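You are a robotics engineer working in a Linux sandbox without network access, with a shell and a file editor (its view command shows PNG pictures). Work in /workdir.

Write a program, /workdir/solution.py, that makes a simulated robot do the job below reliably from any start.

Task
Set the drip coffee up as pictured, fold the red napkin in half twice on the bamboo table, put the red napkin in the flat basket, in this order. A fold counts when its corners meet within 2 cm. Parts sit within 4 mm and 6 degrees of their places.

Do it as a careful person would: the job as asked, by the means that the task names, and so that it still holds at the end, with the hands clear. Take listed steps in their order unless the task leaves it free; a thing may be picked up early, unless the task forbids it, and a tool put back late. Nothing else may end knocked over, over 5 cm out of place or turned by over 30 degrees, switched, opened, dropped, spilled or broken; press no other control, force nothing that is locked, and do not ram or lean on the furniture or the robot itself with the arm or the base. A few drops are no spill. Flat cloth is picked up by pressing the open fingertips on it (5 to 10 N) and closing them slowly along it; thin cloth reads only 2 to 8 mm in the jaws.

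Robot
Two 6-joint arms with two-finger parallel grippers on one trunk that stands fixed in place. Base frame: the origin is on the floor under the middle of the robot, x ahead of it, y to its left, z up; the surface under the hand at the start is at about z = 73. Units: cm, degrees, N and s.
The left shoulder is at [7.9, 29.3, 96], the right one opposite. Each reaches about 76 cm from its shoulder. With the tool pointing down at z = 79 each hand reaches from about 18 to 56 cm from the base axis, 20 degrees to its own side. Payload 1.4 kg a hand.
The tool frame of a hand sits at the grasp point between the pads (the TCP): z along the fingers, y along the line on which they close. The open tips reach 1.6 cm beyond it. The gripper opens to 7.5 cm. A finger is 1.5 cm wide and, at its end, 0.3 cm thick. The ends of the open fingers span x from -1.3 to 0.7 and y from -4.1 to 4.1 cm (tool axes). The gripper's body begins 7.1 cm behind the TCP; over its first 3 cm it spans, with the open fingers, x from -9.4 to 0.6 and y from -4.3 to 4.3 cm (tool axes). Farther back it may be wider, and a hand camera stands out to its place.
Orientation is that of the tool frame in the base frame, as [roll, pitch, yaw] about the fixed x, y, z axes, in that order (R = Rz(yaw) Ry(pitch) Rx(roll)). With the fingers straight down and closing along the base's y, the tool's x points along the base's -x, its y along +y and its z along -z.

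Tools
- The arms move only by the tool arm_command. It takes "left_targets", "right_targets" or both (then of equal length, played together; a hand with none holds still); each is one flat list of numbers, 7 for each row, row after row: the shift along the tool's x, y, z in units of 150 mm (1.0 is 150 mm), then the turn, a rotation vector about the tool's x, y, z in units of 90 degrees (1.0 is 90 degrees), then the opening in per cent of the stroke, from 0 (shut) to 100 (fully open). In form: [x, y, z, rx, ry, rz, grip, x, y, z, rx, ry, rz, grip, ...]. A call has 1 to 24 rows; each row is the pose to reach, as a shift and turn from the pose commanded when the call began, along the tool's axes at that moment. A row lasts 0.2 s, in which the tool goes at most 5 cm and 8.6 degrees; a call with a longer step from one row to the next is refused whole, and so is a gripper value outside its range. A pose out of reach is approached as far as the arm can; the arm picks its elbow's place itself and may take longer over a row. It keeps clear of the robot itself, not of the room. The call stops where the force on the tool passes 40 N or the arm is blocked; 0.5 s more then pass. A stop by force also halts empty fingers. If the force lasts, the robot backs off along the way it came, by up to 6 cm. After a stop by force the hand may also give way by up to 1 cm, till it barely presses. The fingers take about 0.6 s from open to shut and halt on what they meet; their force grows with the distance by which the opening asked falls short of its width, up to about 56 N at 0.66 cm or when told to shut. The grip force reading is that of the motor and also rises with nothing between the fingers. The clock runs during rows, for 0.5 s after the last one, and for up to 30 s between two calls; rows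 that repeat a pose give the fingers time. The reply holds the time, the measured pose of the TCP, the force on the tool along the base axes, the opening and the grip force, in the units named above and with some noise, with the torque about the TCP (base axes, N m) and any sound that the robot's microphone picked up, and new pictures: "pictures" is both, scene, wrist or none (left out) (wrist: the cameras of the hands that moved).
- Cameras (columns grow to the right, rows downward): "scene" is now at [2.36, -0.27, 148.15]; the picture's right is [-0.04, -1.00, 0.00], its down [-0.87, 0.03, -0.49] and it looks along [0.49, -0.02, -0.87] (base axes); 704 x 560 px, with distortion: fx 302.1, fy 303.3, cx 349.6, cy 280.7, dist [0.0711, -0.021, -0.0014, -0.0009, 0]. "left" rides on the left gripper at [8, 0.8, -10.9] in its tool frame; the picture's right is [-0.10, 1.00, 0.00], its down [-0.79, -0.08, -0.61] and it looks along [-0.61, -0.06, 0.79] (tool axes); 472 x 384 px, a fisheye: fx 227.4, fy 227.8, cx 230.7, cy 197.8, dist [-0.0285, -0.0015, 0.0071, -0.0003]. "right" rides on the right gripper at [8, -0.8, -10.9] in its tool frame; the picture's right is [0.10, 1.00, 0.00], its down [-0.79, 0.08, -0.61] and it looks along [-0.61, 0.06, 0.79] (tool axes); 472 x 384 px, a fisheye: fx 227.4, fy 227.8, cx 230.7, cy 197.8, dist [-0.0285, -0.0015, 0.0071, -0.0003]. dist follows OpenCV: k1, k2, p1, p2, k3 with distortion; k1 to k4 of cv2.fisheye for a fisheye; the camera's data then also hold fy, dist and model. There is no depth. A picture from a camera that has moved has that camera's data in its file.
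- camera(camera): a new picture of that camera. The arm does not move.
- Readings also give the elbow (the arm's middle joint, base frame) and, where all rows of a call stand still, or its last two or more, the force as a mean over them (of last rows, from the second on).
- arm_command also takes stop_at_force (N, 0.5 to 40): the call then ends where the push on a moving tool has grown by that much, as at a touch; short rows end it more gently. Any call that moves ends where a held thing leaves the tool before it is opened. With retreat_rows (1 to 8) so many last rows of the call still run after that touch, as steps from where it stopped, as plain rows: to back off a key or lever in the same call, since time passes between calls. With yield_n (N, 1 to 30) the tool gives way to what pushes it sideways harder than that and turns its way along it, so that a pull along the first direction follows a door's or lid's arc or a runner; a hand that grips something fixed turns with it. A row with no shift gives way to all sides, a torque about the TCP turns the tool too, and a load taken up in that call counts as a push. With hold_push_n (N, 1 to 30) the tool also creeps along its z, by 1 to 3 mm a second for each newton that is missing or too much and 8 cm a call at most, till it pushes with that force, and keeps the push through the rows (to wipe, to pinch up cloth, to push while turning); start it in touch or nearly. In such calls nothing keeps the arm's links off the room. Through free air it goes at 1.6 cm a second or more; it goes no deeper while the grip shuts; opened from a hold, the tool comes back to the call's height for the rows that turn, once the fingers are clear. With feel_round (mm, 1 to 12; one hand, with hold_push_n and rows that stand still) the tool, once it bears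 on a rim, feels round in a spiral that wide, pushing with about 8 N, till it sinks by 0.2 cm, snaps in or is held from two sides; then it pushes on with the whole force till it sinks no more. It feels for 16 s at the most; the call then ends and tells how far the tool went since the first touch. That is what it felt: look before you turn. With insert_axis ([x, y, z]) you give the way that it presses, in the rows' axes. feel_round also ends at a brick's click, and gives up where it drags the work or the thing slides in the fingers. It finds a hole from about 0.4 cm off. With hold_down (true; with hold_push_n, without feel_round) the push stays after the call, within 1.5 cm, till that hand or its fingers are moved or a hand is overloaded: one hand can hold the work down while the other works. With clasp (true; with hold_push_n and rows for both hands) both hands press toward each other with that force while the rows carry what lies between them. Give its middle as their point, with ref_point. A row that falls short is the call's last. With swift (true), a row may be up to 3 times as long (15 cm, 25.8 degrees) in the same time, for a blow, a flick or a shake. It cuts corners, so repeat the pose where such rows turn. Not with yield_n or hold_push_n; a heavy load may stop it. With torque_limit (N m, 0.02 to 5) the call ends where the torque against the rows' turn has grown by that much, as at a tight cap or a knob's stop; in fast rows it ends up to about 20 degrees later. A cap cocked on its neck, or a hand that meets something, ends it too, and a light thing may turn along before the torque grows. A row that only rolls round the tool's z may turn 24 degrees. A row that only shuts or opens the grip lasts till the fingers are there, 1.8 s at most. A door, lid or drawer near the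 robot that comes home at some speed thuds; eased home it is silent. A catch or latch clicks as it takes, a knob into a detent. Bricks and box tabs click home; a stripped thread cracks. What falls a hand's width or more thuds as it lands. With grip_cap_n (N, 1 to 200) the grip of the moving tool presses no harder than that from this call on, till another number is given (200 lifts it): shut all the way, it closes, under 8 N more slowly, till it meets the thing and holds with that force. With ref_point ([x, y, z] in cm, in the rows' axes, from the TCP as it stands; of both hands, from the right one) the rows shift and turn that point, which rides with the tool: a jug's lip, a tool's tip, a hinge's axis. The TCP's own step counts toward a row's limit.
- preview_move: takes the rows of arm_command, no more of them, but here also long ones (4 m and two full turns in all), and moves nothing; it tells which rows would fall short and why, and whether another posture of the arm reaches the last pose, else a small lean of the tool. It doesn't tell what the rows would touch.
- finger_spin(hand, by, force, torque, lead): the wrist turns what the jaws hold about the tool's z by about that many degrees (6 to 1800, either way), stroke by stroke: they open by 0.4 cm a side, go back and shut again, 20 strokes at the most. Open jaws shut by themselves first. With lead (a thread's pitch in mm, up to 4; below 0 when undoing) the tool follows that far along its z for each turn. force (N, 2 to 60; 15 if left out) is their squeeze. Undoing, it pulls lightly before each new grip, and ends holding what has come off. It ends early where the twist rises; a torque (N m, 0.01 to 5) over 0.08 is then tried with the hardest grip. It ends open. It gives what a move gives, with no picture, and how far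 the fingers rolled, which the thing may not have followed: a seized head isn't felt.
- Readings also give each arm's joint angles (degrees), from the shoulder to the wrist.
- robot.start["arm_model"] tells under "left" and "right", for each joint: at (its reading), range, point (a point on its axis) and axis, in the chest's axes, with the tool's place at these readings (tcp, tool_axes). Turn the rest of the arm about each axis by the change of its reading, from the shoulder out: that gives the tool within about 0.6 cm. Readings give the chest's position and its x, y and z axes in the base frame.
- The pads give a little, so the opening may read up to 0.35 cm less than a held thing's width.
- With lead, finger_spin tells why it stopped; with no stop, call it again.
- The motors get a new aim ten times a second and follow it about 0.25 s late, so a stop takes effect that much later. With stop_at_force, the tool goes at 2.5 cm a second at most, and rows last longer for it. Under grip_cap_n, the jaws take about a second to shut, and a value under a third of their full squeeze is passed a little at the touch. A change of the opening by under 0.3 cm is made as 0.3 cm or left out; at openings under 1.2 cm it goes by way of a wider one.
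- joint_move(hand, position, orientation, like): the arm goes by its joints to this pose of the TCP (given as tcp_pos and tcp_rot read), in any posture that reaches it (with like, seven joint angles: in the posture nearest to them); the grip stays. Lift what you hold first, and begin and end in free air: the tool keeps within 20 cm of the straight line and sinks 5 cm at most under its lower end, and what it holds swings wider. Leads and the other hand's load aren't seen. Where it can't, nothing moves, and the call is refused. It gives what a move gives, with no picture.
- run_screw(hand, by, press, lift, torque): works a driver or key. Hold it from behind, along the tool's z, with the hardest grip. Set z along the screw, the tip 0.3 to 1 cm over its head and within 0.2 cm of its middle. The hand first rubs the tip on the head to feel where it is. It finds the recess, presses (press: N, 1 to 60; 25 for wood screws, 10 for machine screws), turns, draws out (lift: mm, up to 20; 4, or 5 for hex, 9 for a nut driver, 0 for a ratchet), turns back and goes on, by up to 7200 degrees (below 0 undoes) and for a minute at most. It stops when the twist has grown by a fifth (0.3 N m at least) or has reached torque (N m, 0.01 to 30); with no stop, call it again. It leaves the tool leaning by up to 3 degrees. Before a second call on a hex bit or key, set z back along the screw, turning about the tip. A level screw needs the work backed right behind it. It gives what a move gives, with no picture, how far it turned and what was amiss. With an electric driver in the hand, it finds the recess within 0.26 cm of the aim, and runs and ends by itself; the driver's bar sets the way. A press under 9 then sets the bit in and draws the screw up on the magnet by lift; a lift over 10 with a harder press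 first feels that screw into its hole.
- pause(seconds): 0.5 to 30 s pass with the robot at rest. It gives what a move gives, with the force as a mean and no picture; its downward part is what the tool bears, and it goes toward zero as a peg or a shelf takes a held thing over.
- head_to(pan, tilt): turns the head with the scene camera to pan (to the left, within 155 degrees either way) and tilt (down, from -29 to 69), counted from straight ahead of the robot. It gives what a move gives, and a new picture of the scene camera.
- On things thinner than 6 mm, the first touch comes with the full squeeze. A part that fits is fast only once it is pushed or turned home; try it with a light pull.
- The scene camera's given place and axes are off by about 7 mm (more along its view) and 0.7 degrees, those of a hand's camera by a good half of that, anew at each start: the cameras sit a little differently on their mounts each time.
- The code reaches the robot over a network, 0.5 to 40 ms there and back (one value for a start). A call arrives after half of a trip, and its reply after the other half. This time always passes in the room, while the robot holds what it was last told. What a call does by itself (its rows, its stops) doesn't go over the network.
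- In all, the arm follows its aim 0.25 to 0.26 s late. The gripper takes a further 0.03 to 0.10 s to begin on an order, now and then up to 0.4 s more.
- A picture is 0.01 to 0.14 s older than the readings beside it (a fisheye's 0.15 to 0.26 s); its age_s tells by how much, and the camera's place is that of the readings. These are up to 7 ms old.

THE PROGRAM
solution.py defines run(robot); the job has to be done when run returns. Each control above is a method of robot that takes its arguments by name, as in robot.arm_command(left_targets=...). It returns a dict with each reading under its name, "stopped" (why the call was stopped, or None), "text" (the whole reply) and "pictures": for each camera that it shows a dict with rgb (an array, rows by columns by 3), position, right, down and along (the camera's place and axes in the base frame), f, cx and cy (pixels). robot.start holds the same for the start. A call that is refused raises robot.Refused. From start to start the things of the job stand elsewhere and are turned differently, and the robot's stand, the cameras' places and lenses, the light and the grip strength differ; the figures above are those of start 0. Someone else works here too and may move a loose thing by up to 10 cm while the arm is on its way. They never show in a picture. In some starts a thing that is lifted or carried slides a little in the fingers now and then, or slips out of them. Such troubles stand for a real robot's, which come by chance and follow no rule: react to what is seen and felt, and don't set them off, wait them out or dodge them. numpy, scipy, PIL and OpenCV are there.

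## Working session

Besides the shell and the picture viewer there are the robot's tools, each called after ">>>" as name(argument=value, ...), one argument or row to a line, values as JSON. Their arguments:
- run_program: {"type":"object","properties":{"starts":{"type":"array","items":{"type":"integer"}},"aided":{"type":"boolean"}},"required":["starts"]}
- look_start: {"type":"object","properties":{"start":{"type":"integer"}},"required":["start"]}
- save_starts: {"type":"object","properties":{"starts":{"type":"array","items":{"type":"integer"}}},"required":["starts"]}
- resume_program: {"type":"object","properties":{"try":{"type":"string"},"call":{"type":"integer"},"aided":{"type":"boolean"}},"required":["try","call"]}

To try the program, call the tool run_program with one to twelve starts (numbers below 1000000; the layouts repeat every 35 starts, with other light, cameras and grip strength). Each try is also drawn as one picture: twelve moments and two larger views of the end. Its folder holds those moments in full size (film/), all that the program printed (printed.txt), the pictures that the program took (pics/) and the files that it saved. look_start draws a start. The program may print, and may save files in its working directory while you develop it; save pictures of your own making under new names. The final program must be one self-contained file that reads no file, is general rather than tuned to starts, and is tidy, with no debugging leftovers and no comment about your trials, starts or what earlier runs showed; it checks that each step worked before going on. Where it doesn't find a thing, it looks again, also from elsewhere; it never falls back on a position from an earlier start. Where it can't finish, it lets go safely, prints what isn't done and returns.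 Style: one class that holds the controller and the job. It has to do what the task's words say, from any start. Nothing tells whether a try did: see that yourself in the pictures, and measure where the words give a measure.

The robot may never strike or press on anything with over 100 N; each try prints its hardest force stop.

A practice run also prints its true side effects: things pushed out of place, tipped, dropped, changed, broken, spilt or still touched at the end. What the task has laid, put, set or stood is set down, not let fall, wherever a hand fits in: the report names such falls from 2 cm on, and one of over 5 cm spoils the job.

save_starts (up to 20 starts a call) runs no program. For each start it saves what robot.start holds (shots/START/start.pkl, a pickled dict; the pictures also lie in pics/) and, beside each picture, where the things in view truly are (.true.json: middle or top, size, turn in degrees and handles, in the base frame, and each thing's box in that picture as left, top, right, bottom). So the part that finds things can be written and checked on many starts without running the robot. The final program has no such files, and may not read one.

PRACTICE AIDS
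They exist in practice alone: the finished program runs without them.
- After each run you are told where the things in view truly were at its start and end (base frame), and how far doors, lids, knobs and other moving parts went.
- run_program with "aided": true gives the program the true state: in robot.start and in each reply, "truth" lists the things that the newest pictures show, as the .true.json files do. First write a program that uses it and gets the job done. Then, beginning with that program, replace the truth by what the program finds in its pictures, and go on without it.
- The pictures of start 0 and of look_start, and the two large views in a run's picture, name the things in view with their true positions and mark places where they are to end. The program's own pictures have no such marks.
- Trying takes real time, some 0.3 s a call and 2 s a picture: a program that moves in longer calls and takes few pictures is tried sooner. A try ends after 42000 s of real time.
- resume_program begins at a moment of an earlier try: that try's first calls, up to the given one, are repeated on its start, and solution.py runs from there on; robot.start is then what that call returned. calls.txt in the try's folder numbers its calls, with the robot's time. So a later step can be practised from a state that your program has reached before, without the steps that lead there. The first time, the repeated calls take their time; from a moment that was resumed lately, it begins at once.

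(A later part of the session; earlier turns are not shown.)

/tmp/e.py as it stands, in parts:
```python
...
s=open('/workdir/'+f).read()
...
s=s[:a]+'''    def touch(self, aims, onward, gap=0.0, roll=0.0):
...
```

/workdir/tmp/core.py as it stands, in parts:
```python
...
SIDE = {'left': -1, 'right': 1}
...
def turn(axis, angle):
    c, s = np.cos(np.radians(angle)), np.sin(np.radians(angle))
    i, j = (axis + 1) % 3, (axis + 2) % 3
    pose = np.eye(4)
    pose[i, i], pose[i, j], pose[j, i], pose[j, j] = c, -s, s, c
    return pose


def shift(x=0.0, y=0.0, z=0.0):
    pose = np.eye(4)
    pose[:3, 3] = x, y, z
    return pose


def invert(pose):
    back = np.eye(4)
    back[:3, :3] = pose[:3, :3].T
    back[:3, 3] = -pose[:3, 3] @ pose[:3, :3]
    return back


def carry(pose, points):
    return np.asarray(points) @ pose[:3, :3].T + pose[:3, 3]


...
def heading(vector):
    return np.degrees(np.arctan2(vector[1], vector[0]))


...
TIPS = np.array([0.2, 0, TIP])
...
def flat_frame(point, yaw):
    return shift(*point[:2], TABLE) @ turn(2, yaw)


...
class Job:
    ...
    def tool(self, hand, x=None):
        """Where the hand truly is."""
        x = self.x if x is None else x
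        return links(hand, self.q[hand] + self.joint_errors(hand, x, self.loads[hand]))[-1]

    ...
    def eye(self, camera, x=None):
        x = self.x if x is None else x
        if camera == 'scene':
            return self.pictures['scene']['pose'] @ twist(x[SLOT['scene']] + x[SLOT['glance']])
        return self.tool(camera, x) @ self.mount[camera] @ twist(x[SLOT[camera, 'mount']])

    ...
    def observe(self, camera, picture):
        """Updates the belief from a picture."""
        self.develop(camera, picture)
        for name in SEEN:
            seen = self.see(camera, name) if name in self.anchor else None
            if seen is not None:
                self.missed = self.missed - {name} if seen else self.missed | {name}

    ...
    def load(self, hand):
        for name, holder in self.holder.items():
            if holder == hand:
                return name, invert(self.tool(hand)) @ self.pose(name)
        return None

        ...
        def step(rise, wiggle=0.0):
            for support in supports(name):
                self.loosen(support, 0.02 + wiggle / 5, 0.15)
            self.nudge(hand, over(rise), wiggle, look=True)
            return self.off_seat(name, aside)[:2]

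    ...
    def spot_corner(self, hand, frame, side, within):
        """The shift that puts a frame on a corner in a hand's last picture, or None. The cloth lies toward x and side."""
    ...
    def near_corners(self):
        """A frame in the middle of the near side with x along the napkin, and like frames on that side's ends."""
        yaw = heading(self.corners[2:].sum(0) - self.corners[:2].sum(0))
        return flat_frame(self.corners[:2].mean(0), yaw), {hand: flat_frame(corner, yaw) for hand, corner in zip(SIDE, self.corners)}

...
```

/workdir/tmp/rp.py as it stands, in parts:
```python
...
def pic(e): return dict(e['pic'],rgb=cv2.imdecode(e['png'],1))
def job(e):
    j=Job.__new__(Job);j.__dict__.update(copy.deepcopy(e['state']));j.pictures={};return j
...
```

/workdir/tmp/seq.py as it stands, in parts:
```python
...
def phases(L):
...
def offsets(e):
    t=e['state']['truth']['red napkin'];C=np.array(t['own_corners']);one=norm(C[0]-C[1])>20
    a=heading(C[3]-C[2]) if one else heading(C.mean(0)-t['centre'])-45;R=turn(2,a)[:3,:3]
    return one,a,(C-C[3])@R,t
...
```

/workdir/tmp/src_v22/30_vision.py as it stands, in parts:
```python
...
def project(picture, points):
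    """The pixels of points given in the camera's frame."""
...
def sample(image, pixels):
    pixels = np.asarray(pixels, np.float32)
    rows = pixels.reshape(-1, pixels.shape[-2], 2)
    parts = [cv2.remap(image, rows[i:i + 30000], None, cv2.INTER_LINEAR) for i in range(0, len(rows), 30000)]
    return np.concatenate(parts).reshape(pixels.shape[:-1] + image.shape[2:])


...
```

View /workdir/tmp/a.png

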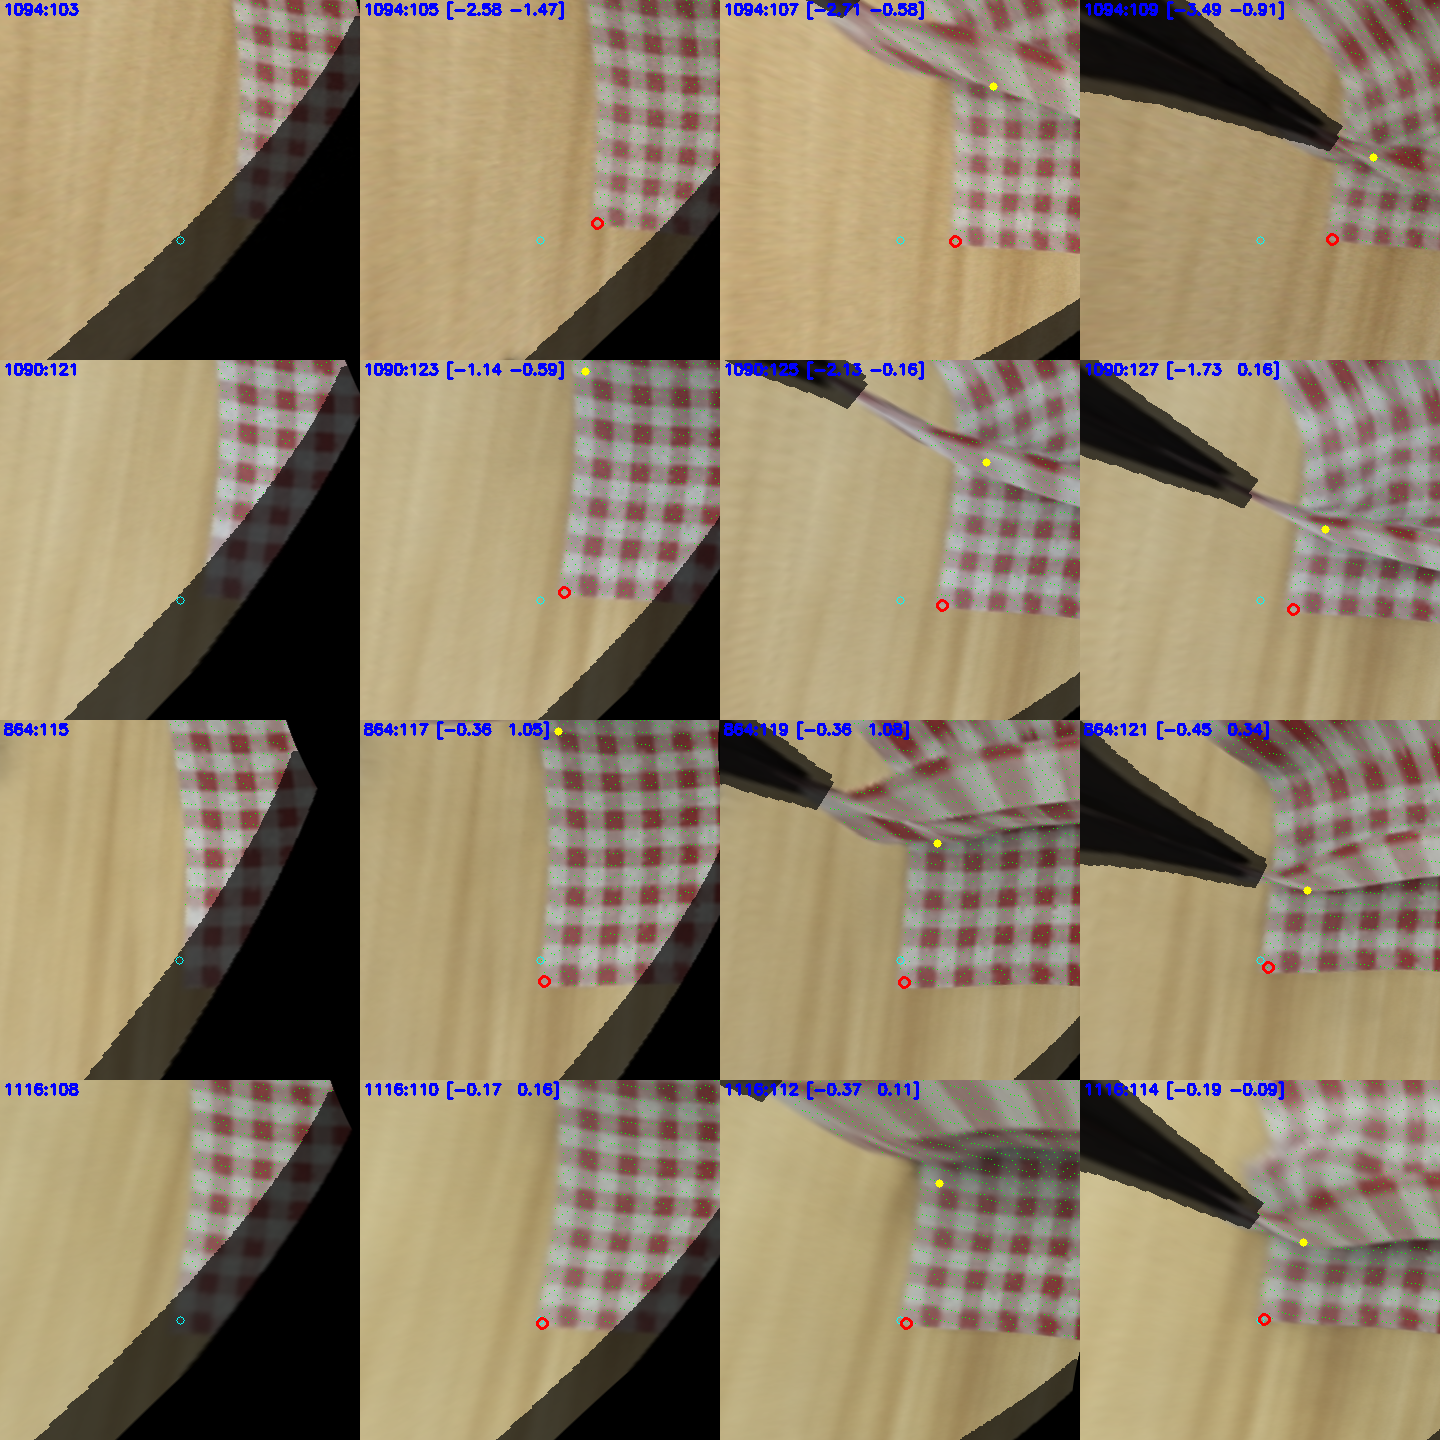

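```bash
cd /workdir/tmp; sed -n 1,60p ../src/30_vision.py; cat > wv.py <<'E'
from seq import *
def weave(picture, eye, frame, size):
    """lattice vectors (rows) in the frame, purity"""
    xs, ys = (np.arange(-s/2, s/2+.01, .15) for s in size)
    pixels = project(picture, carry(invert(eye) @ frame, np.dstack(np.meshgrid(xs, ys, 0.15, indexing='ij'))))
    window = np.outer(np.hanning(len(xs)), np.hanning(len(ys))) ** .7
    weight = window * (sample(picture['clear'], pixels) > .9)
    if weight.sum() < .9 * window.sum(): return None
    red = sample(picture['planes'], pixels)[..., 2]
    red = red - np.average(red, weights=weight)
    along, across, waves, pure = np.arange(.38, .66, .002), np.arange(-.2, .2, .004), [], []
    for ks in ((along, across), (across, along)):
        power = abs(np.exp(2j*np.pi*np.outer(ks[0], xs)) @ (red*weight) @ np.exp(2j*np.pi*np.outer(ys, ks[1])))
        i, j = np.unravel_index(power.argmax(), power.shape)
        waves.append([ks[0][i], ks[1][j]]); pure.append(2*power[i, j]**2 / weight.sum() / (weight*red**2).sum())
    return np.linalg.inv(waves).T, np.array(pure)
def post(L,e):
    """job with the belief after this observation"""
    j=job(e);j.truth={};j.observe(e['cam'],pic(e));return j
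E
cat > f49.py <<'E'
# f49.py hand RUN..: weave scale at the fold-1 waypoints vs true held offsets
from wv import *
hand=sys.argv[1];c=3 if hand=='left' else 2;D=[]
for run in sys.argv[2:]:
  for d in sorted(glob.glob('/workdir/runs/'+run+'_*')):
    L=load(d.split('/')[-1]);P=phases(L);F1=[e for t,e in P if t=='F1'];F=[e for t,e in P if t in('F2','pre') and not offsets(e)[0]]
    if not F1: continue
    E=[e for e in L if 'first_fold' in e['where'] and e['cam']==hand];i=max(n for n,e in enumerate(E) if e['where'].endswith('open_toward'))
    _,a,C1,_=offsets(F1[0]);R=turn(2,a)[:3,:3];s='';row=[]
    for e,sx in zip(E[i-3:i],(6,5,3.2)):
        j=post(L,e);p=j.pictures[hand];C=np.array(e['state']['truth']['red napkin']['own_corners'])
        fr=flat_frame(C[c],a-90);k=j.spot_corner(hand,fr,SIDE[hand],5)
        w=None if k is None else weave(p,j.eye(hand),shift(*k)@fr@shift(sx/2+.2,SIDE[hand]*3.7),(sx,7))
        if w is None: s+='          None         |';row.append(None);continue
        sc=2.02/norm(w[0],axis=1);s+=' %.2f %.2f p%.2f,%.2f h%4.1f|'%(*sc,*w[1],j.eye(hand)[2,3]-73)
        row.append(dict(sc=sc,p=w[1],eye=j.eye(hand)[:3,3],tip=carry(j.tool(hand),TIPS),corner=fr[:3,3]+k,R=R))
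    held=(C[3-c]-C[c])@R;res=C1[0] if hand=='left' else C1[1]-C1[2]
    print(run,d[-4:],s,'held %4.1f,%4.1f,%3.1f'%tuple(held),'res %4.1f,%4.1f'%tuple(res[:2]),'fin %4.1f,%4.1f'%tuple((offsets(F[-1])[2][0])[:2]) if F and c==3 else '');D.append((run,d[-4:],row,held,res,offsets(F[-1])[2] if F else None,e['state']['tilts'][hand]))
pickle.dump(D,open('f49%s.pkl'%hand[0],'wb'))
E
time python3 f49.py left 048 049
```

```text
# ---------------------------------------------------------------- finding edges in a picture

def project(picture, points):
    """The pixels of points given in the camera's frame."""
    x, y, z = np.moveaxis(points, -1, 0)
    k = picture['dist']
    if picture['model'] == 'fisheye':
        r = np.hypot(x, y) + 1e-9
        angle = np.arctan2(r, z)
        a = np.minimum(angle, 1.3) ** 2
        scale = angle * (1 + a * (k[0] + a * (k[1] + a * (k[2] + a * k[3])))) / r
        u, v = x * scale, y * scale
    else:
        x, y = x / np.maximum(z, 1), y / np.maximum(z, 1)
        a = np.minimum(x * x + y * y, 3)
        scale = 1 + a * (k[0] + a * (k[1] + a * k[4]))
        u = x * scale + 2 * k[2] * x * y + k[3] * (a + 2 * x * x)
        v = y * scale + 2 * k[3] * x * y + k[2] * (a + 2 * y * y)
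    return np.stack([u * picture['f'] + picture['cx'], v * picture['fy'] + picture['cy']], -1)


def camera_pose(picture):
    u, _, vt = np.linalg.svd(np.array([picture['right'], picture['down'], picture['along']], float).T)
    pose = shift(*picture['position'])
    pose[:3, :3] = u @ vt
    return pose


def colour_planes(rgb):
    """Brightness, blueness and redness, all free of the exposure. Overexposed wood is restored from its blue."""
    smooth = cv2.GaussianBlur(np.asarray(rgb, np.float32), (0, 0), 0.8)
    burnt = np.clip((smooth[..., :2] - 240) / 10, 0, 1) * np.clip((232 - smooth[..., 2:]) / 12, 0, 1)
    smooth[..., :2] += burnt * np.maximum(smooth[..., 2:] * [1.47, 1.34] - smooth[..., :2], 0)
    grey = smooth.mean(2)
    red, green, blue = np.moveaxis(np.log(smooth + 12), 2, 0)
    light = max(float(np.percentile(grey, 85)), 60.0)
    return np.dstack([grey / light, blue - (red + green) / 2, red - green])


def sample(image, pixels):
    pixels = np.asarray(pixels, np.float32)
    rows = pixels.reshape(-1, pixels.shape[-2], 2)
    parts = [cv2.remap(image, rows[i:i + 30000], None, cv2.INTER_LINEAR) for i in range(0, len(rows), 30000)]
    return np.concatenate(parts).reshape(pixels.shape[:-1] + image.shape[2:])


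def edge_rows(points, along, outward, look):
    """Edge points, one a row: place, tangent, outward direction and look."""
    parts = [np.broadcast_to(part, (len(points), np.shape(part)[-1])) for part in (points, along, outward, look)]
    return np.hstack(parts)


def ring_edges(eye, look, half, radius, height, x=0, y=0, long=0, wide=0):
    count = int(np.clip(14 * radius, 10, 36)) // 4 * 4 if long == 0 else 12
    angles = (np.arange(count) + 0.5) * 2 * np.pi / count
    outward = np.column_stack([np.cos(angles), np.sin(angles), np.zeros(count)])
    points = radius * outward + np.sign(outward) * [long, wide, 0]
    if long:
048 1051  1.05 1.05 p0.46,0.40 h11.6| 1.06 1.06 p0.45,0.41 h 9.4| 1.04 1.06 p0.47,0.40 h 8.5| held -0.4,-4.2,2.4 res  0.4,-1.7 fin  0.7,-1.3
048 1053  1.06 1.08 p0.44,0.40 h12.3| 1.06 1.09 p0.44,0.40 h10.6| 1.18 1.06 p0.43,0.30 h 9.9| held -0.4,-4.1,2.3 res  0.3,-1.2 fin  0.3,-0.1
048 1058  1.05 1.05 p0.43,0.41 h17.0| 1.05 1.05 p0.43,0.41 h13.6| 1.21 1.05 p0.38,0.31 h12.1| held -0.1,-3.8,1.8 res  0.4,-1.4 
048 1060  1.07 1.05 p0.44,0.40 h13.7| 1.07 1.06 p0.44,0.40 h10.9| 1.04 1.07 p0.46,0.40 h 8.8| held  0.2,-4.5,2.0 res  0.3,-0.6 fin  0.1, 0.3
048 1061  0.87 0.90 p0.36,0.18 h15.2| 0.92 0.81 p0.28,0.23 h11.7| 0.64 0.55 p0.20,0.09 h 8.7| held  4.3,-3.0,1.4 res  3.4,-0.7 fin  2.1,-3.3
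048 1063  1.03 1.02 p0.43,0.39 h14.4| 1.02 1.01 p0.43,0.40 h 9.6| 1.13 1.01 p0.43,0.34 h 8.9| held  0.2,-4.0,2.1 res  0.6,-1.2 fin  0.6,-0.1
048 1070  1.09 1.09 p0.44,0.40 h14.7| 0.99 0.98 p0.44,0.41 h11.7| 0.94 0.96 p0.47,0.40 h 9.4| held -1.3,-4.4,1.1 res -0.7,-1.3 fin -0.6,-0.7
048 1076  1.05 1.02 p0.45,0.41 h13.6| 1.04 1.03 p0.44,0.41 h11.5| 1.04 1.02 p0.45,0.39 h11.1| held  0.2,-4.0,2.0 res  0.8,-2.2 fin  0.8,-0.5
048 1078  1.06 1.05 p0.44,0.41 h14.4| 1.06 1.05 p0.45,0.40 h 9.4| 1.26 1.06 p0.40,0.30 h 9.2| held  0.1,-4.1,2.7 res  0.4,-0.8 fin  0.2, 0.1
048 1083  1.05 1.05 p0.44,0.41 h13.2| 1.05 1.05 p0.44,0.41 h11.0| 1.01 1.05 p0.45,0.40 h10.7| held  0.1,-4.3,2.6 res  0.5,-1.8 fin  0.3,-0.3
048 t846  0.95 0.96 p0.43,0.40 h13.8| 0.92 0.95 p0.43,0.40 h11.4| 0.88 0.95 p0.44,0.40 h 9.5| held  0.9,-4.0,1.1 res  0.9,-1.5 fin  1.0,-0.4
048 t864  1.04 1.07 p0.45,0.39 h 9.7| 1.04 1.06 p0.45,0.40 h 8.6| 0.99 1.04 p0.47,0.40 h 8.1| held -0.3,-4.5,2.6 res -0.7, 0.3 fin -0.4, 1.4
049 1085  1.03 1.02 p0.43,0.40 h16.1| 1.03 1.03 p0.44,0.40 h10.6| 1.32 1.00 p0.34,0.29 h10.0| held  0.2,-3.9,1.9 res  0.6,-1.5 fin  0.3, 0.4
049 1087  1.04 1.04 p0.44,0.40 h13.8| 1.04 1.03 p0.44,0.41 h11.2| 1.03 1.04 p0.46,0.38 h 9.0| held  0.2,-4.1,1.8 res  0.4,-0.9 fin  0.2, 1.1
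049 1090  1.11 1.16 p0.45,0.39 h 8.1| 1.09 1.12 p0.47,0.39 h 6.9| 1.05 1.10 p0.49,0.36 h 6.6| held -1.1,-4.7,3.2 res -0.1,-0.8 fin -0.0, 0.2
049 1092  1.05 1.05 p0.44,0.41 h14.9| 1.04 1.04 p0.44,0.41 h12.5| 1.07 1.03 p0.42,0.36 h11.0| held  0.1,-4.1,1.9 res  0.7,-1.3 fin  0.8,-0.2
049 1094  1.15 1.19 p0.46,0.40 h 7.9| 1.19 1.25 p0.46,0.37 h 6.5| 1.10 1.22 p0.48,0.33 h 7.1| held -2.1,-4.8,3.0 res -0.7,-0.4 fin -0.9, 1.4
049 1097  1.06 1.06 p0.43,0.40 h12.5| 1.06 1.06 p0.43,0.40 h10.0| 1.17 1.04 p0.41,0.32 h 9.3| held -0.1,-4.5,2.3 res  0.6,-1.8 fin  1.0,-0.3
049 1101  1.06 1.06 p0.45,0.39 h 8.8| 1.04 1.05 p0.46,0.40 h 7.4| 1.06 1.05 p0.47,0.39 h 6.7| held  0.0,-4.7,2.8 res  0.4,-0.7 fin  0.5, 0.6
049 1105  1.05 1.04 p0.43,0.41 h15.1| 1.07 1.04 p0.43,0.41 h10.6| 1.05 1.04 p0.44,0.38 h 9.1| held -0.1,-4.4,1.8 res  0.2,-1.3 fin  0.7,-0.6
049 1108  1.06 1.04 p0.45,0.40 h11.3| 1.06 1.04 p0.44,0.40 h 9.6| 1.04 1.04 p0.45,0.36 h 9.1| held  0.2,-4.5,2.1 res  0.7,-1.3 fin  1.0,-0.3
049 1113  1.04 1.03 p0.44,0.39 h13.6| 1.04 1.03 p0.45,0.39 h 9.5| 1.06 1.05 p0.48,0.37 h 7.8| held  0.1,-4.2,2.0 res  0.8,-2.0 fin  1.0,-1.1
049 1116  1.04 1.04 p0.47,0.40 h 7.9| 1.03 1.02 p0.46,0.40 h 7.1| 0.99 1.02 p0.50,0.40 h 6.3| held  0.2,-4.7,2.2 res  0.4,-0.4 fin -0.2, 2.2
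049 1118  1.05 1.04 p0.44,0.40 h13.2| 1.05 1.05 p0.44,0.41 h10.8| 1.14 1.06 p0.42,0.36 h10.6| held  0.4,-4.0,2.7 res  0.5,-0.9 fin  0.5, 0.1
real	0m11.952s
user	0m14.683s
sys	0m1.398s
```

```bash
cd /workdir/runs; for r in 049_start1094 048_start846 048_start1070 049_start1090 049_start1105; do echo $r; awk '/first_fold>lead/{f=1} f{print} /open_toward/{if(f&&++n==2)exit}' $r/out.txt | grep '  obs.* l ' | cut -c1-200; done; cd ../tmp;  python3 f49.py right 048 049
```

```text
049_start1094
  obs101 l  
  obs103 l  
  obs105 l  
  obs107 l  tum:46/50 
  obs109 l  
  obs111 l  
048_start846
  obs106 l  
  obs108 l  phi?35 
  obs110 l  
  obs112 l  
  obs114 l  
  obs116 l  
048_start1070
  obs146 l  pot?37/41 
  obs148 l  pot?31/37 
  obs150 l  pot?38/40 
  obs152 l  pot:47/42 
  obs154 l  pot?37/42 
  obs156 l  pot?40/32 
049_start1090
  obs119 l  
  obs121 l  phi?7 tum?26/32 
  obs123 l  phi:66 tum?22 
  obs125 l  ser:80 pot:68 tum:48/48 
  obs127 l  ser:76 pot:92 tum?32/44 
  obs129 l  ser:90 pot:100 tum:44/44 
049_start1105
  obs106 l  
  obs108 l  
  obs110 l  phi:73 
  obs112 l  
  obs114 l  
  obs116 l  
048 1051  0.98 1.00 p0.45,0.43 h13.9| 0.96 0.99 p0.49,0.40 h 9.6|          None         | held  1.9,-3.1,1.9 res  1.2,-0.8 
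048 1053  1.00 1.02 p0.44,0.43 h15.8| 0.99 1.02 p0.47,0.41 h11.0|          None         | held  1.2,-3.3,2.1 res  0.6,-1.1 
048 1058  0.99 1.01 p0.44,0.42 h17.5| 0.97 1.01 p0.44,0.42 h15.0|          None         | held  1.4,-2.8,1.9 res  0.9,-0.6 
048 1060  1.00 1.01 p0.45,0.42 h16.3| 0.98 1.02 p0.47,0.41 h11.5|          None         | held  1.2,-3.5,2.3 res  0.4,-0.6 
048 1061  1.00 1.03 p0.46,0.41 h13.3| 0.98 1.01 p0.46,0.42 h11.3|          None         | held  1.9,-3.2,2.2 res  2.7, 0.6 
048 1063  0.99 1.01 p0.43,0.42 h15.5| 0.95 0.99 p0.44,0.42 h11.5|          None         | held  1.7,-3.2,1.5 res  1.0,-0.2 
048 1070  0.99 1.02 p0.45,0.41 h13.8| 0.99 1.02 p0.46,0.41 h12.0|          None         | held  1.3,-3.4,2.3 res -1.0,-3.1 
048 1076  0.99 1.01 p0.45,0.43 h14.7| 0.97 1.00 p0.47,0.41 h12.0|          None         | held  2.0,-3.0,1.9 res  1.3,-0.6 
048 1078  1.00 1.01 p0.45,0.43 h14.8| 0.98 1.04 p0.48,0.42 h10.4| 1.02 0.96 p0.41,0.27 h 8.4| held  1.4,-3.7,2.1 res  0.6,-0.7 
048 1083  0.99 1.02 p0.44,0.43 h14.8| 0.99 1.01 p0.45,0.42 h12.0|          None         | held  1.6,-3.2,2.0 res  0.7,-0.6 
048 t846  0.99 1.01 p0.43,0.42 h16.3| 0.97 1.00 p0.44,0.42 h13.5|          None         | held  1.4,-3.2,2.0 res  1.4, 0.4 
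048 t864  0.99 1.02 p0.45,0.42 h15.8| 0.99 1.02 p0.49,0.40 h10.9| 0.92 1.01 p0.55,0.37 h 9.1| held  0.8,-3.6,2.3 res -0.4,-1.1 
049 1085  0.99 1.01 p0.43,0.42 h16.3| 0.97 1.00 p0.43,0.40 h12.8|          None         | held  1.6,-3.1,1.6 res  1.0,-0.3 
049 1087  0.99 1.01 p0.44,0.42 h15.4| 0.96 1.00 p0.46,0.41 h11.7|          None         | held  1.5,-3.0,2.2 res  0.6, 0.4 
049 1090  1.01 1.02 p0.44,0.42 h16.1| 0.99 1.03 p0.49,0.40 h 9.3| 1.00 0.99 p0.53,0.21 h 7.8| held  1.0,-3.1,2.0 res  0.2,-1.2 
049 1092  0.98 1.00 p0.43,0.43 h17.2| 0.95 0.99 p0.43,0.41 h14.9|          None         | held  1.3,-2.6,1.7 res  0.9,-0.3 
049 1094  0.99 1.01 p0.44,0.42 h15.2| 0.96 1.00 p0.50,0.39 h 9.2|          None         | held  0.9,-2.9,2.0 res -0.4,-1.1 
049 1097  0.99 1.01 p0.45,0.42 h16.1| 0.97 1.00 p0.50,0.38 h10.7|          None         | held  1.7,-2.8,1.9 res  0.9,-0.4 
049 1101  0.99 1.01 p0.43,0.42 h15.7| 0.98 1.01 p0.46,0.39 h 9.5| 1.03 0.99 p0.53,0.19 h 7.9| held  1.5,-2.6,1.9 res  1.1, 0.4 
049 1105  1.00 1.01 p0.45,0.42 h15.4| 0.99 1.01 p0.44,0.42 h13.0|          None         | held  1.6,-3.0,2.3 res  1.6,-0.3 
049 1108  0.97 1.00 p0.44,0.42 h15.4| 0.94 0.98 p0.49,0.39 h10.1|          None         | held  1.8,-2.2,1.5 res  1.5, 0.6 
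049 1113  1.00 1.01 p0.44,0.43 h15.1| 0.97 0.99 p0.48,0.40 h10.3| 0.79 0.99 p0.29,0.25 h 8.7| held  2.5,-2.7,1.8 res  2.1, 0.1 
049 1116  1.00 1.02 p0.43,0.42 h15.5| 0.98 1.02 p0.47,0.40 h 9.7|          None         | held  1.1,-3.2,1.8 res  0.9, 0.9 
049 1118  1.00 1.01 p0.44,0.42 h14.9| 0.98 1.01 p0.46,0.42 h12.3|          None         | held  1.2,-2.8,2.1 res  0.8,-0.0 
```

```bash
cd /workdir/tmp; cat > f50.py <<'E'
# f50.py RUN..: weave scale at the pinches (last look before pressing, and pressed)
from wv import *
for run in sys.argv[1:]:
  for d in sorted(glob.glob('/workdir/runs/'+run+'_*')):
    L=load(d.split('/')[-1]);s=''
    for step,hand,c in(('first_fold','left',0),('first_fold','right',1),('second_fold','left',1),('second_fold','right',None)):
        E=[e for e in L if step in e['where'] and e['cam']==hand];I=[n for n,e in enumerate(E) if e['where'].endswith('pressed')]
        if not I: continue
        i=I[0];s+=' '+step[0]+hand[0]
        for e in E[i-2:i+1]:
            j=post(L,e);p=j.pictures[hand];fr=j.near_corners()[1][hand];k=j.spot_corner(hand,fr,SIDE[hand],6)
            tip=carry(j.tool(hand),TIPS)
            if k is None: fr=flat_frame(tip,heading(fr[:2,0]))@shift(-1,-SIDE[hand]*1.2);k=np.zeros(3)
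            w=weave(p,j.eye(hand),shift(*k)@fr@shift(3.8,SIDE[hand]*6),(7,7))
            s+=' None     ' if w is None else ' %.2f,%.2f'%tuple(2.02/norm(w[0],axis=1))+('*' if w[1].min()<.33 else ' ')
    print(run,d[-4:],s)
E
python3 f50.py 048 049
```

```text
048 1051  fl 1.01,0.99  1.00,0.99  1.02,1.00  fr None      None      None      sl None      None      None      sr None      None      None     
048 1053  fl 1.00,1.00  1.00,1.00  1.00,0.99  fr None      None      None      sl None      None      None      sr None      None      None     
048 1058  fl 1.01,1.01  1.02,1.01  1.03,1.03  fr None      None      None      sl None      None      None      sr None      None      0.83,0.70*
048 1060  fl 1.03,1.04  1.03,1.04  1.06,1.06  fr None      None      None      sl None      None      None      sr None      None      None     
048 1061  fl 1.03,1.04  1.03,1.03  1.04,1.04  fr None      None      None      sl None      None      None      sr None      None      None     
048 1063  fl 1.01,0.98  1.01,0.98  1.01,0.98  fr None      None      None      sl None      None      None      sr None      None      None     
048 1070  fl 0.98,1.00  0.97,0.99  1.06,1.04  fr None      None      None      sl None      None      None      sr None      None      None     
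048 1076  fl 1.00,1.01  0.99,1.01  1.04,1.03  fr None      None      None      sl None      None      None      sr 0.79,0.81* None      None     
048 1078  fl 1.03,1.01  1.03,1.02  1.04,1.00  fr None      None      None      sl None      None      None      sr None      None      None     
048 1083  fl 1.01,1.01  1.01,1.01  1.02,1.03  fr None      None      None      sl None      None      None      sr None      None      None     
048 t846  fl 0.99,0.98  1.00,0.98  1.00,0.98  fr None      None      None      sl None      None      None      sr None      None      None     
048 t864  fl 1.08,1.05  1.05,1.01  1.08,1.03  fr None      None      None      sl None      None      None      sr None      None      None     
049 1085  fl 1.02,1.00  1.01,1.00  1.04,1.01  fr None      None      None      sl None      None      None      sr None      None      None     
049 1087  fl 1.05,1.04  1.07,1.04  1.06,1.03  fr None      None      None      sl None      None      None      sr None      None      None     
049 1090  fl 1.01,0.99  1.00,0.99  1.02,0.99  fr None      None      None      sl None      None      None      sr None      None      None     
049 1092  fl 1.06,1.05  1.06,1.06  1.02,1.03  fr None      None      None      sl None      None      None      sr None      None      None     
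049 1094  fl 1.06,1.10  1.06,1.10  1.01,1.06  fr None      None      None      sl None      None      None      sr None      None      None     
049 1097  fl 1.01,1.00  1.01,1.00  1.02,1.01  fr None      None      None      sl None      None      None      sr None      None      None     
049 1101  fl 1.01,1.01  1.01,1.01  1.04,1.04  fr None      None      None      sl None      None      None      sr None      None      None     
049 1105  fl 0.99,0.99  0.98,0.98  1.06,1.02  fr None      None      None      sl None      None      None      sr None      None      None     
049 1108  fl 1.00,1.06  0.98,1.05  1.02,1.06  fr None      None      None      sl None      None      None      sr None      None      None     
049 1113  fl 1.00,1.00  1.00,0.99  1.00,0.99  fr None      None      None      sl None      None      None      sr None      None      None     
049 1116  fl 1.01,1.04  1.01,1.03  1.05,1.05  fr None      None      None      sl None      None      None      sr None      None      None     
049 1118  fl 1.02,1.02  1.02,1.02  1.05,1.04  fr None      None      None      sl None      None      None      sr None      None      None     
```

```bash
cd /workdir/tmp; cat > f51.py <<'E'
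# f51.py RUN..: weave scale at fold 2 (left): pinch looks and landing waypoints, with outcome
from wv import *
def fmt(w): return ' None     ' if w is None else ' %.2f,%.2f'%tuple(1.94/norm(w[0],axis=1))+('*' if w[1].min()<.33 else ' ')
for run in sys.argv[1:]:
  for d in sorted(glob.glob('/workdir/runs/'+run+'_*')):
    L=load(d.split('/')[-1]);P=phases(L);F=[e for t,e in P if t=='F2' and not offsets(e)[0]]
    if not F: continue
    E=[e for e in L if 'second_fold' in e['where'] and e['cam']=='left'];i=max(n for n,e in enumerate(E) if e['where'].endswith('open_toward'))
    Cf=offsets(F[-1])[2];pl=[x for t_,x in P if t_=='pinl'][-1];a=offsets(pl)[1];R=turn(2,a)[:3,:3];s=''
    ip=max(n for n,e in enumerate(E) if e['where'].endswith('pressed'))
    for e in E[ip-3:ip-1]:
        j=post(L,e);p=j.pictures['left'];C=np.array(e['state']['truth']['red napkin']['own_corners']);fr=flat_frame(C[2],a);k=j.spot_corner('left',fr,-1,4)
        w=None if k is None else weave(p,j.eye('left'),shift(*k)@fr@shift(7.5,-4.5,.15),(6,6));s+=fmt(w)
    s+=' |'
    for e in E[i-6:i-2]+[E[-3]]:
        j=post(L,e);p=j.pictures['left'];C=np.array(e['state']['truth']['red napkin']['own_corners']);fr=flat_frame(C[3],a+180);k=j.spot_corner('left',fr,1,4)
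        w=None if k is None else weave(p,j.eye('left'),shift(*k)@fr@shift(2.8,6.5,.15),(5,6));s+=fmt(w)
    C=np.array(E[i-1]['state']['truth']['red napkin']['own_corners'])
    print(run,d[-4:],s,'held z %.1f %.1f'%tuple(C[1:3,2]-73),'c0 %4.1f,%4.1f c1 %4.1f,%4.1f c2 %4.1f,%4.1f'%tuple(Cf[:3,:2].ravel()))
E
python3 f51.py 048 049
```

```text
048 1051  1.02,1.03  1.02,1.04  | None      0.99,0.99  1.00,1.00  None      None      held z 2.7 2.0 c0  0.7,-1.3 c1  0.6,-1.0 c2  0.7, 0.3
048 1053  1.03,1.06  None      | None      1.01,1.00  1.01,0.99  None      None      held z 1.7 1.8 c0  0.3,-0.1 c1 -1.1, 0.3 c2 -1.5, 1.1
048 1060  1.02,1.02  None      | None      0.98,0.97  1.00,0.98  1.02,0.99  None      held z 1.8 1.8 c0  0.1, 0.3 c1  0.2, 0.2 c2  0.1, 0.4
048 1061  1.02,1.06  None      | None      0.95,1.19* 1.03,0.87* 0.95,0.93  None      held z 2.8 2.0 c0  2.1,-3.3 c1 -0.2, 1.2 c2 -2.1, 1.3
048 1063  1.02,1.01  1.02,1.01  | None      0.99,0.97  0.98,0.95  0.99,0.94  None      held z 2.8 3.0 c0  0.6,-0.1 c1  0.3, 0.1 c2 -0.7, 1.0
048 1070  1.00,1.01  0.98,0.99  | None      1.00,0.96  1.00,0.97  0.98,0.98  0.93,1.00* held z 0.8 2.2 c0 -0.6,-0.7 c1  2.3,-1.8 c2  0.2, 1.2
048 1076  1.04,1.02  None      | None      0.89,0.98  0.91,0.98  None      None      held z 4.0 1.6 c0  0.8,-0.5 c1  2.3,-0.9 c2  1.5,-0.5
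048 1078  1.03,1.00  None      | None      1.02,0.99  1.01,0.96  None      None      held z 1.7 1.9 c0  0.2, 0.1 c1 -0.1, 0.4 c2 -0.7, 1.1
048 1083  0.99,0.99  None      | None      0.98,0.97  0.99,0.98  None      None      held z 1.6 1.7 c0  0.3,-0.3 c1 -0.4, 0.3 c2 -0.8, 0.9
048 t846  1.00,1.02  None      | None      0.94,0.98  0.94,0.97  None      0.82,1.04* held z 1.8 1.7 c0  1.0,-0.4 c1 -1.1, 0.6 c2 -2.0, 0.3
048 t864  1.01,1.14  None      | None      0.99,0.98  1.00,0.99  None      None      held z 2.5 2.5 c0 -0.4, 1.4 c1  1.2,-0.7 c2 -0.0, 0.4
049 1085  1.01,1.01  None      | 1.01,0.98  1.01,0.98  1.01,0.98  None      None      held z 1.3 1.7 c0  0.3, 0.4 c1 -2.0, 0.2 c2 -13.6,-6.7
049 1087  1.02,1.01  1.02,1.03  | 1.01,0.99  1.02,0.99  1.02,0.99  None      None      held z 4.4 4.1 c0  0.2, 1.1 c1  0.9, 1.7 c2  1.0, 0.6
049 1090  1.03,1.06  None      | 1.01,0.98  1.01,0.97  1.02,0.97  None      None      held z 1.7 1.9 c0 -0.0, 0.2 c1  0.4,-0.2 c2 -0.1, 0.9
049 1092  1.02,1.03  1.02,1.03  | 0.98,0.99  0.98,0.99  1.01,0.98  None      None      held z 2.3 2.2 c0  0.8,-0.2 c1  2.5,-1.6 c2  2.2,-1.4
049 1094  1.03,1.06  None      | 1.02,1.00  1.03,1.01  1.03,1.00  None      None      held z 3.1 1.9 c0 -0.9, 1.4 c1  0.6,-0.1 c2 -1.1, 2.0
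049 1097  1.01,1.03  None      | 1.00,0.98  1.00,0.98  1.01,0.98  None      None      held z 1.4 1.4 c0  1.0,-0.3 c1  1.4,-0.5 c2  1.2, 0.6
049 1101  0.99,1.03  None      | 0.99,0.98  0.99,0.99  1.01,0.99  None      None      held z 2.9 2.7 c0  0.5, 0.6 c1  0.8,-0.0 c2 -0.1,-0.7
049 1105  1.01,1.03  None      | 1.01,0.98  1.01,0.99  1.01,0.99  None      None      held z 2.7 2.5 c0  0.7,-0.6 c1  0.3, 0.4 c2  0.7, 0.0
049 1113  1.01,0.98  0.99,0.97  | 0.98,0.96  0.98,0.95  0.98,0.97  None      None      held z 1.9 1.6 c0  1.0,-1.1 c1 -0.5,-0.0 c2 -11.7,-7.3
049 1116  1.00,1.04  None      | 0.92,1.00  0.94,1.00  1.00,1.01  None      None      held z 3.8 1.9 c0 -0.2, 2.2 c1  2.1, 1.3 c2 -0.9, 2.2
049 1118  0.98,1.01  0.98,1.02  | 0.92,0.97  0.95,0.97  0.84,0.95* None      1.02,0.97  held z 2.3 2.6 c0  0.5, 0.1 c1  2.7,-0.5 c2  2.3,-1.2
```

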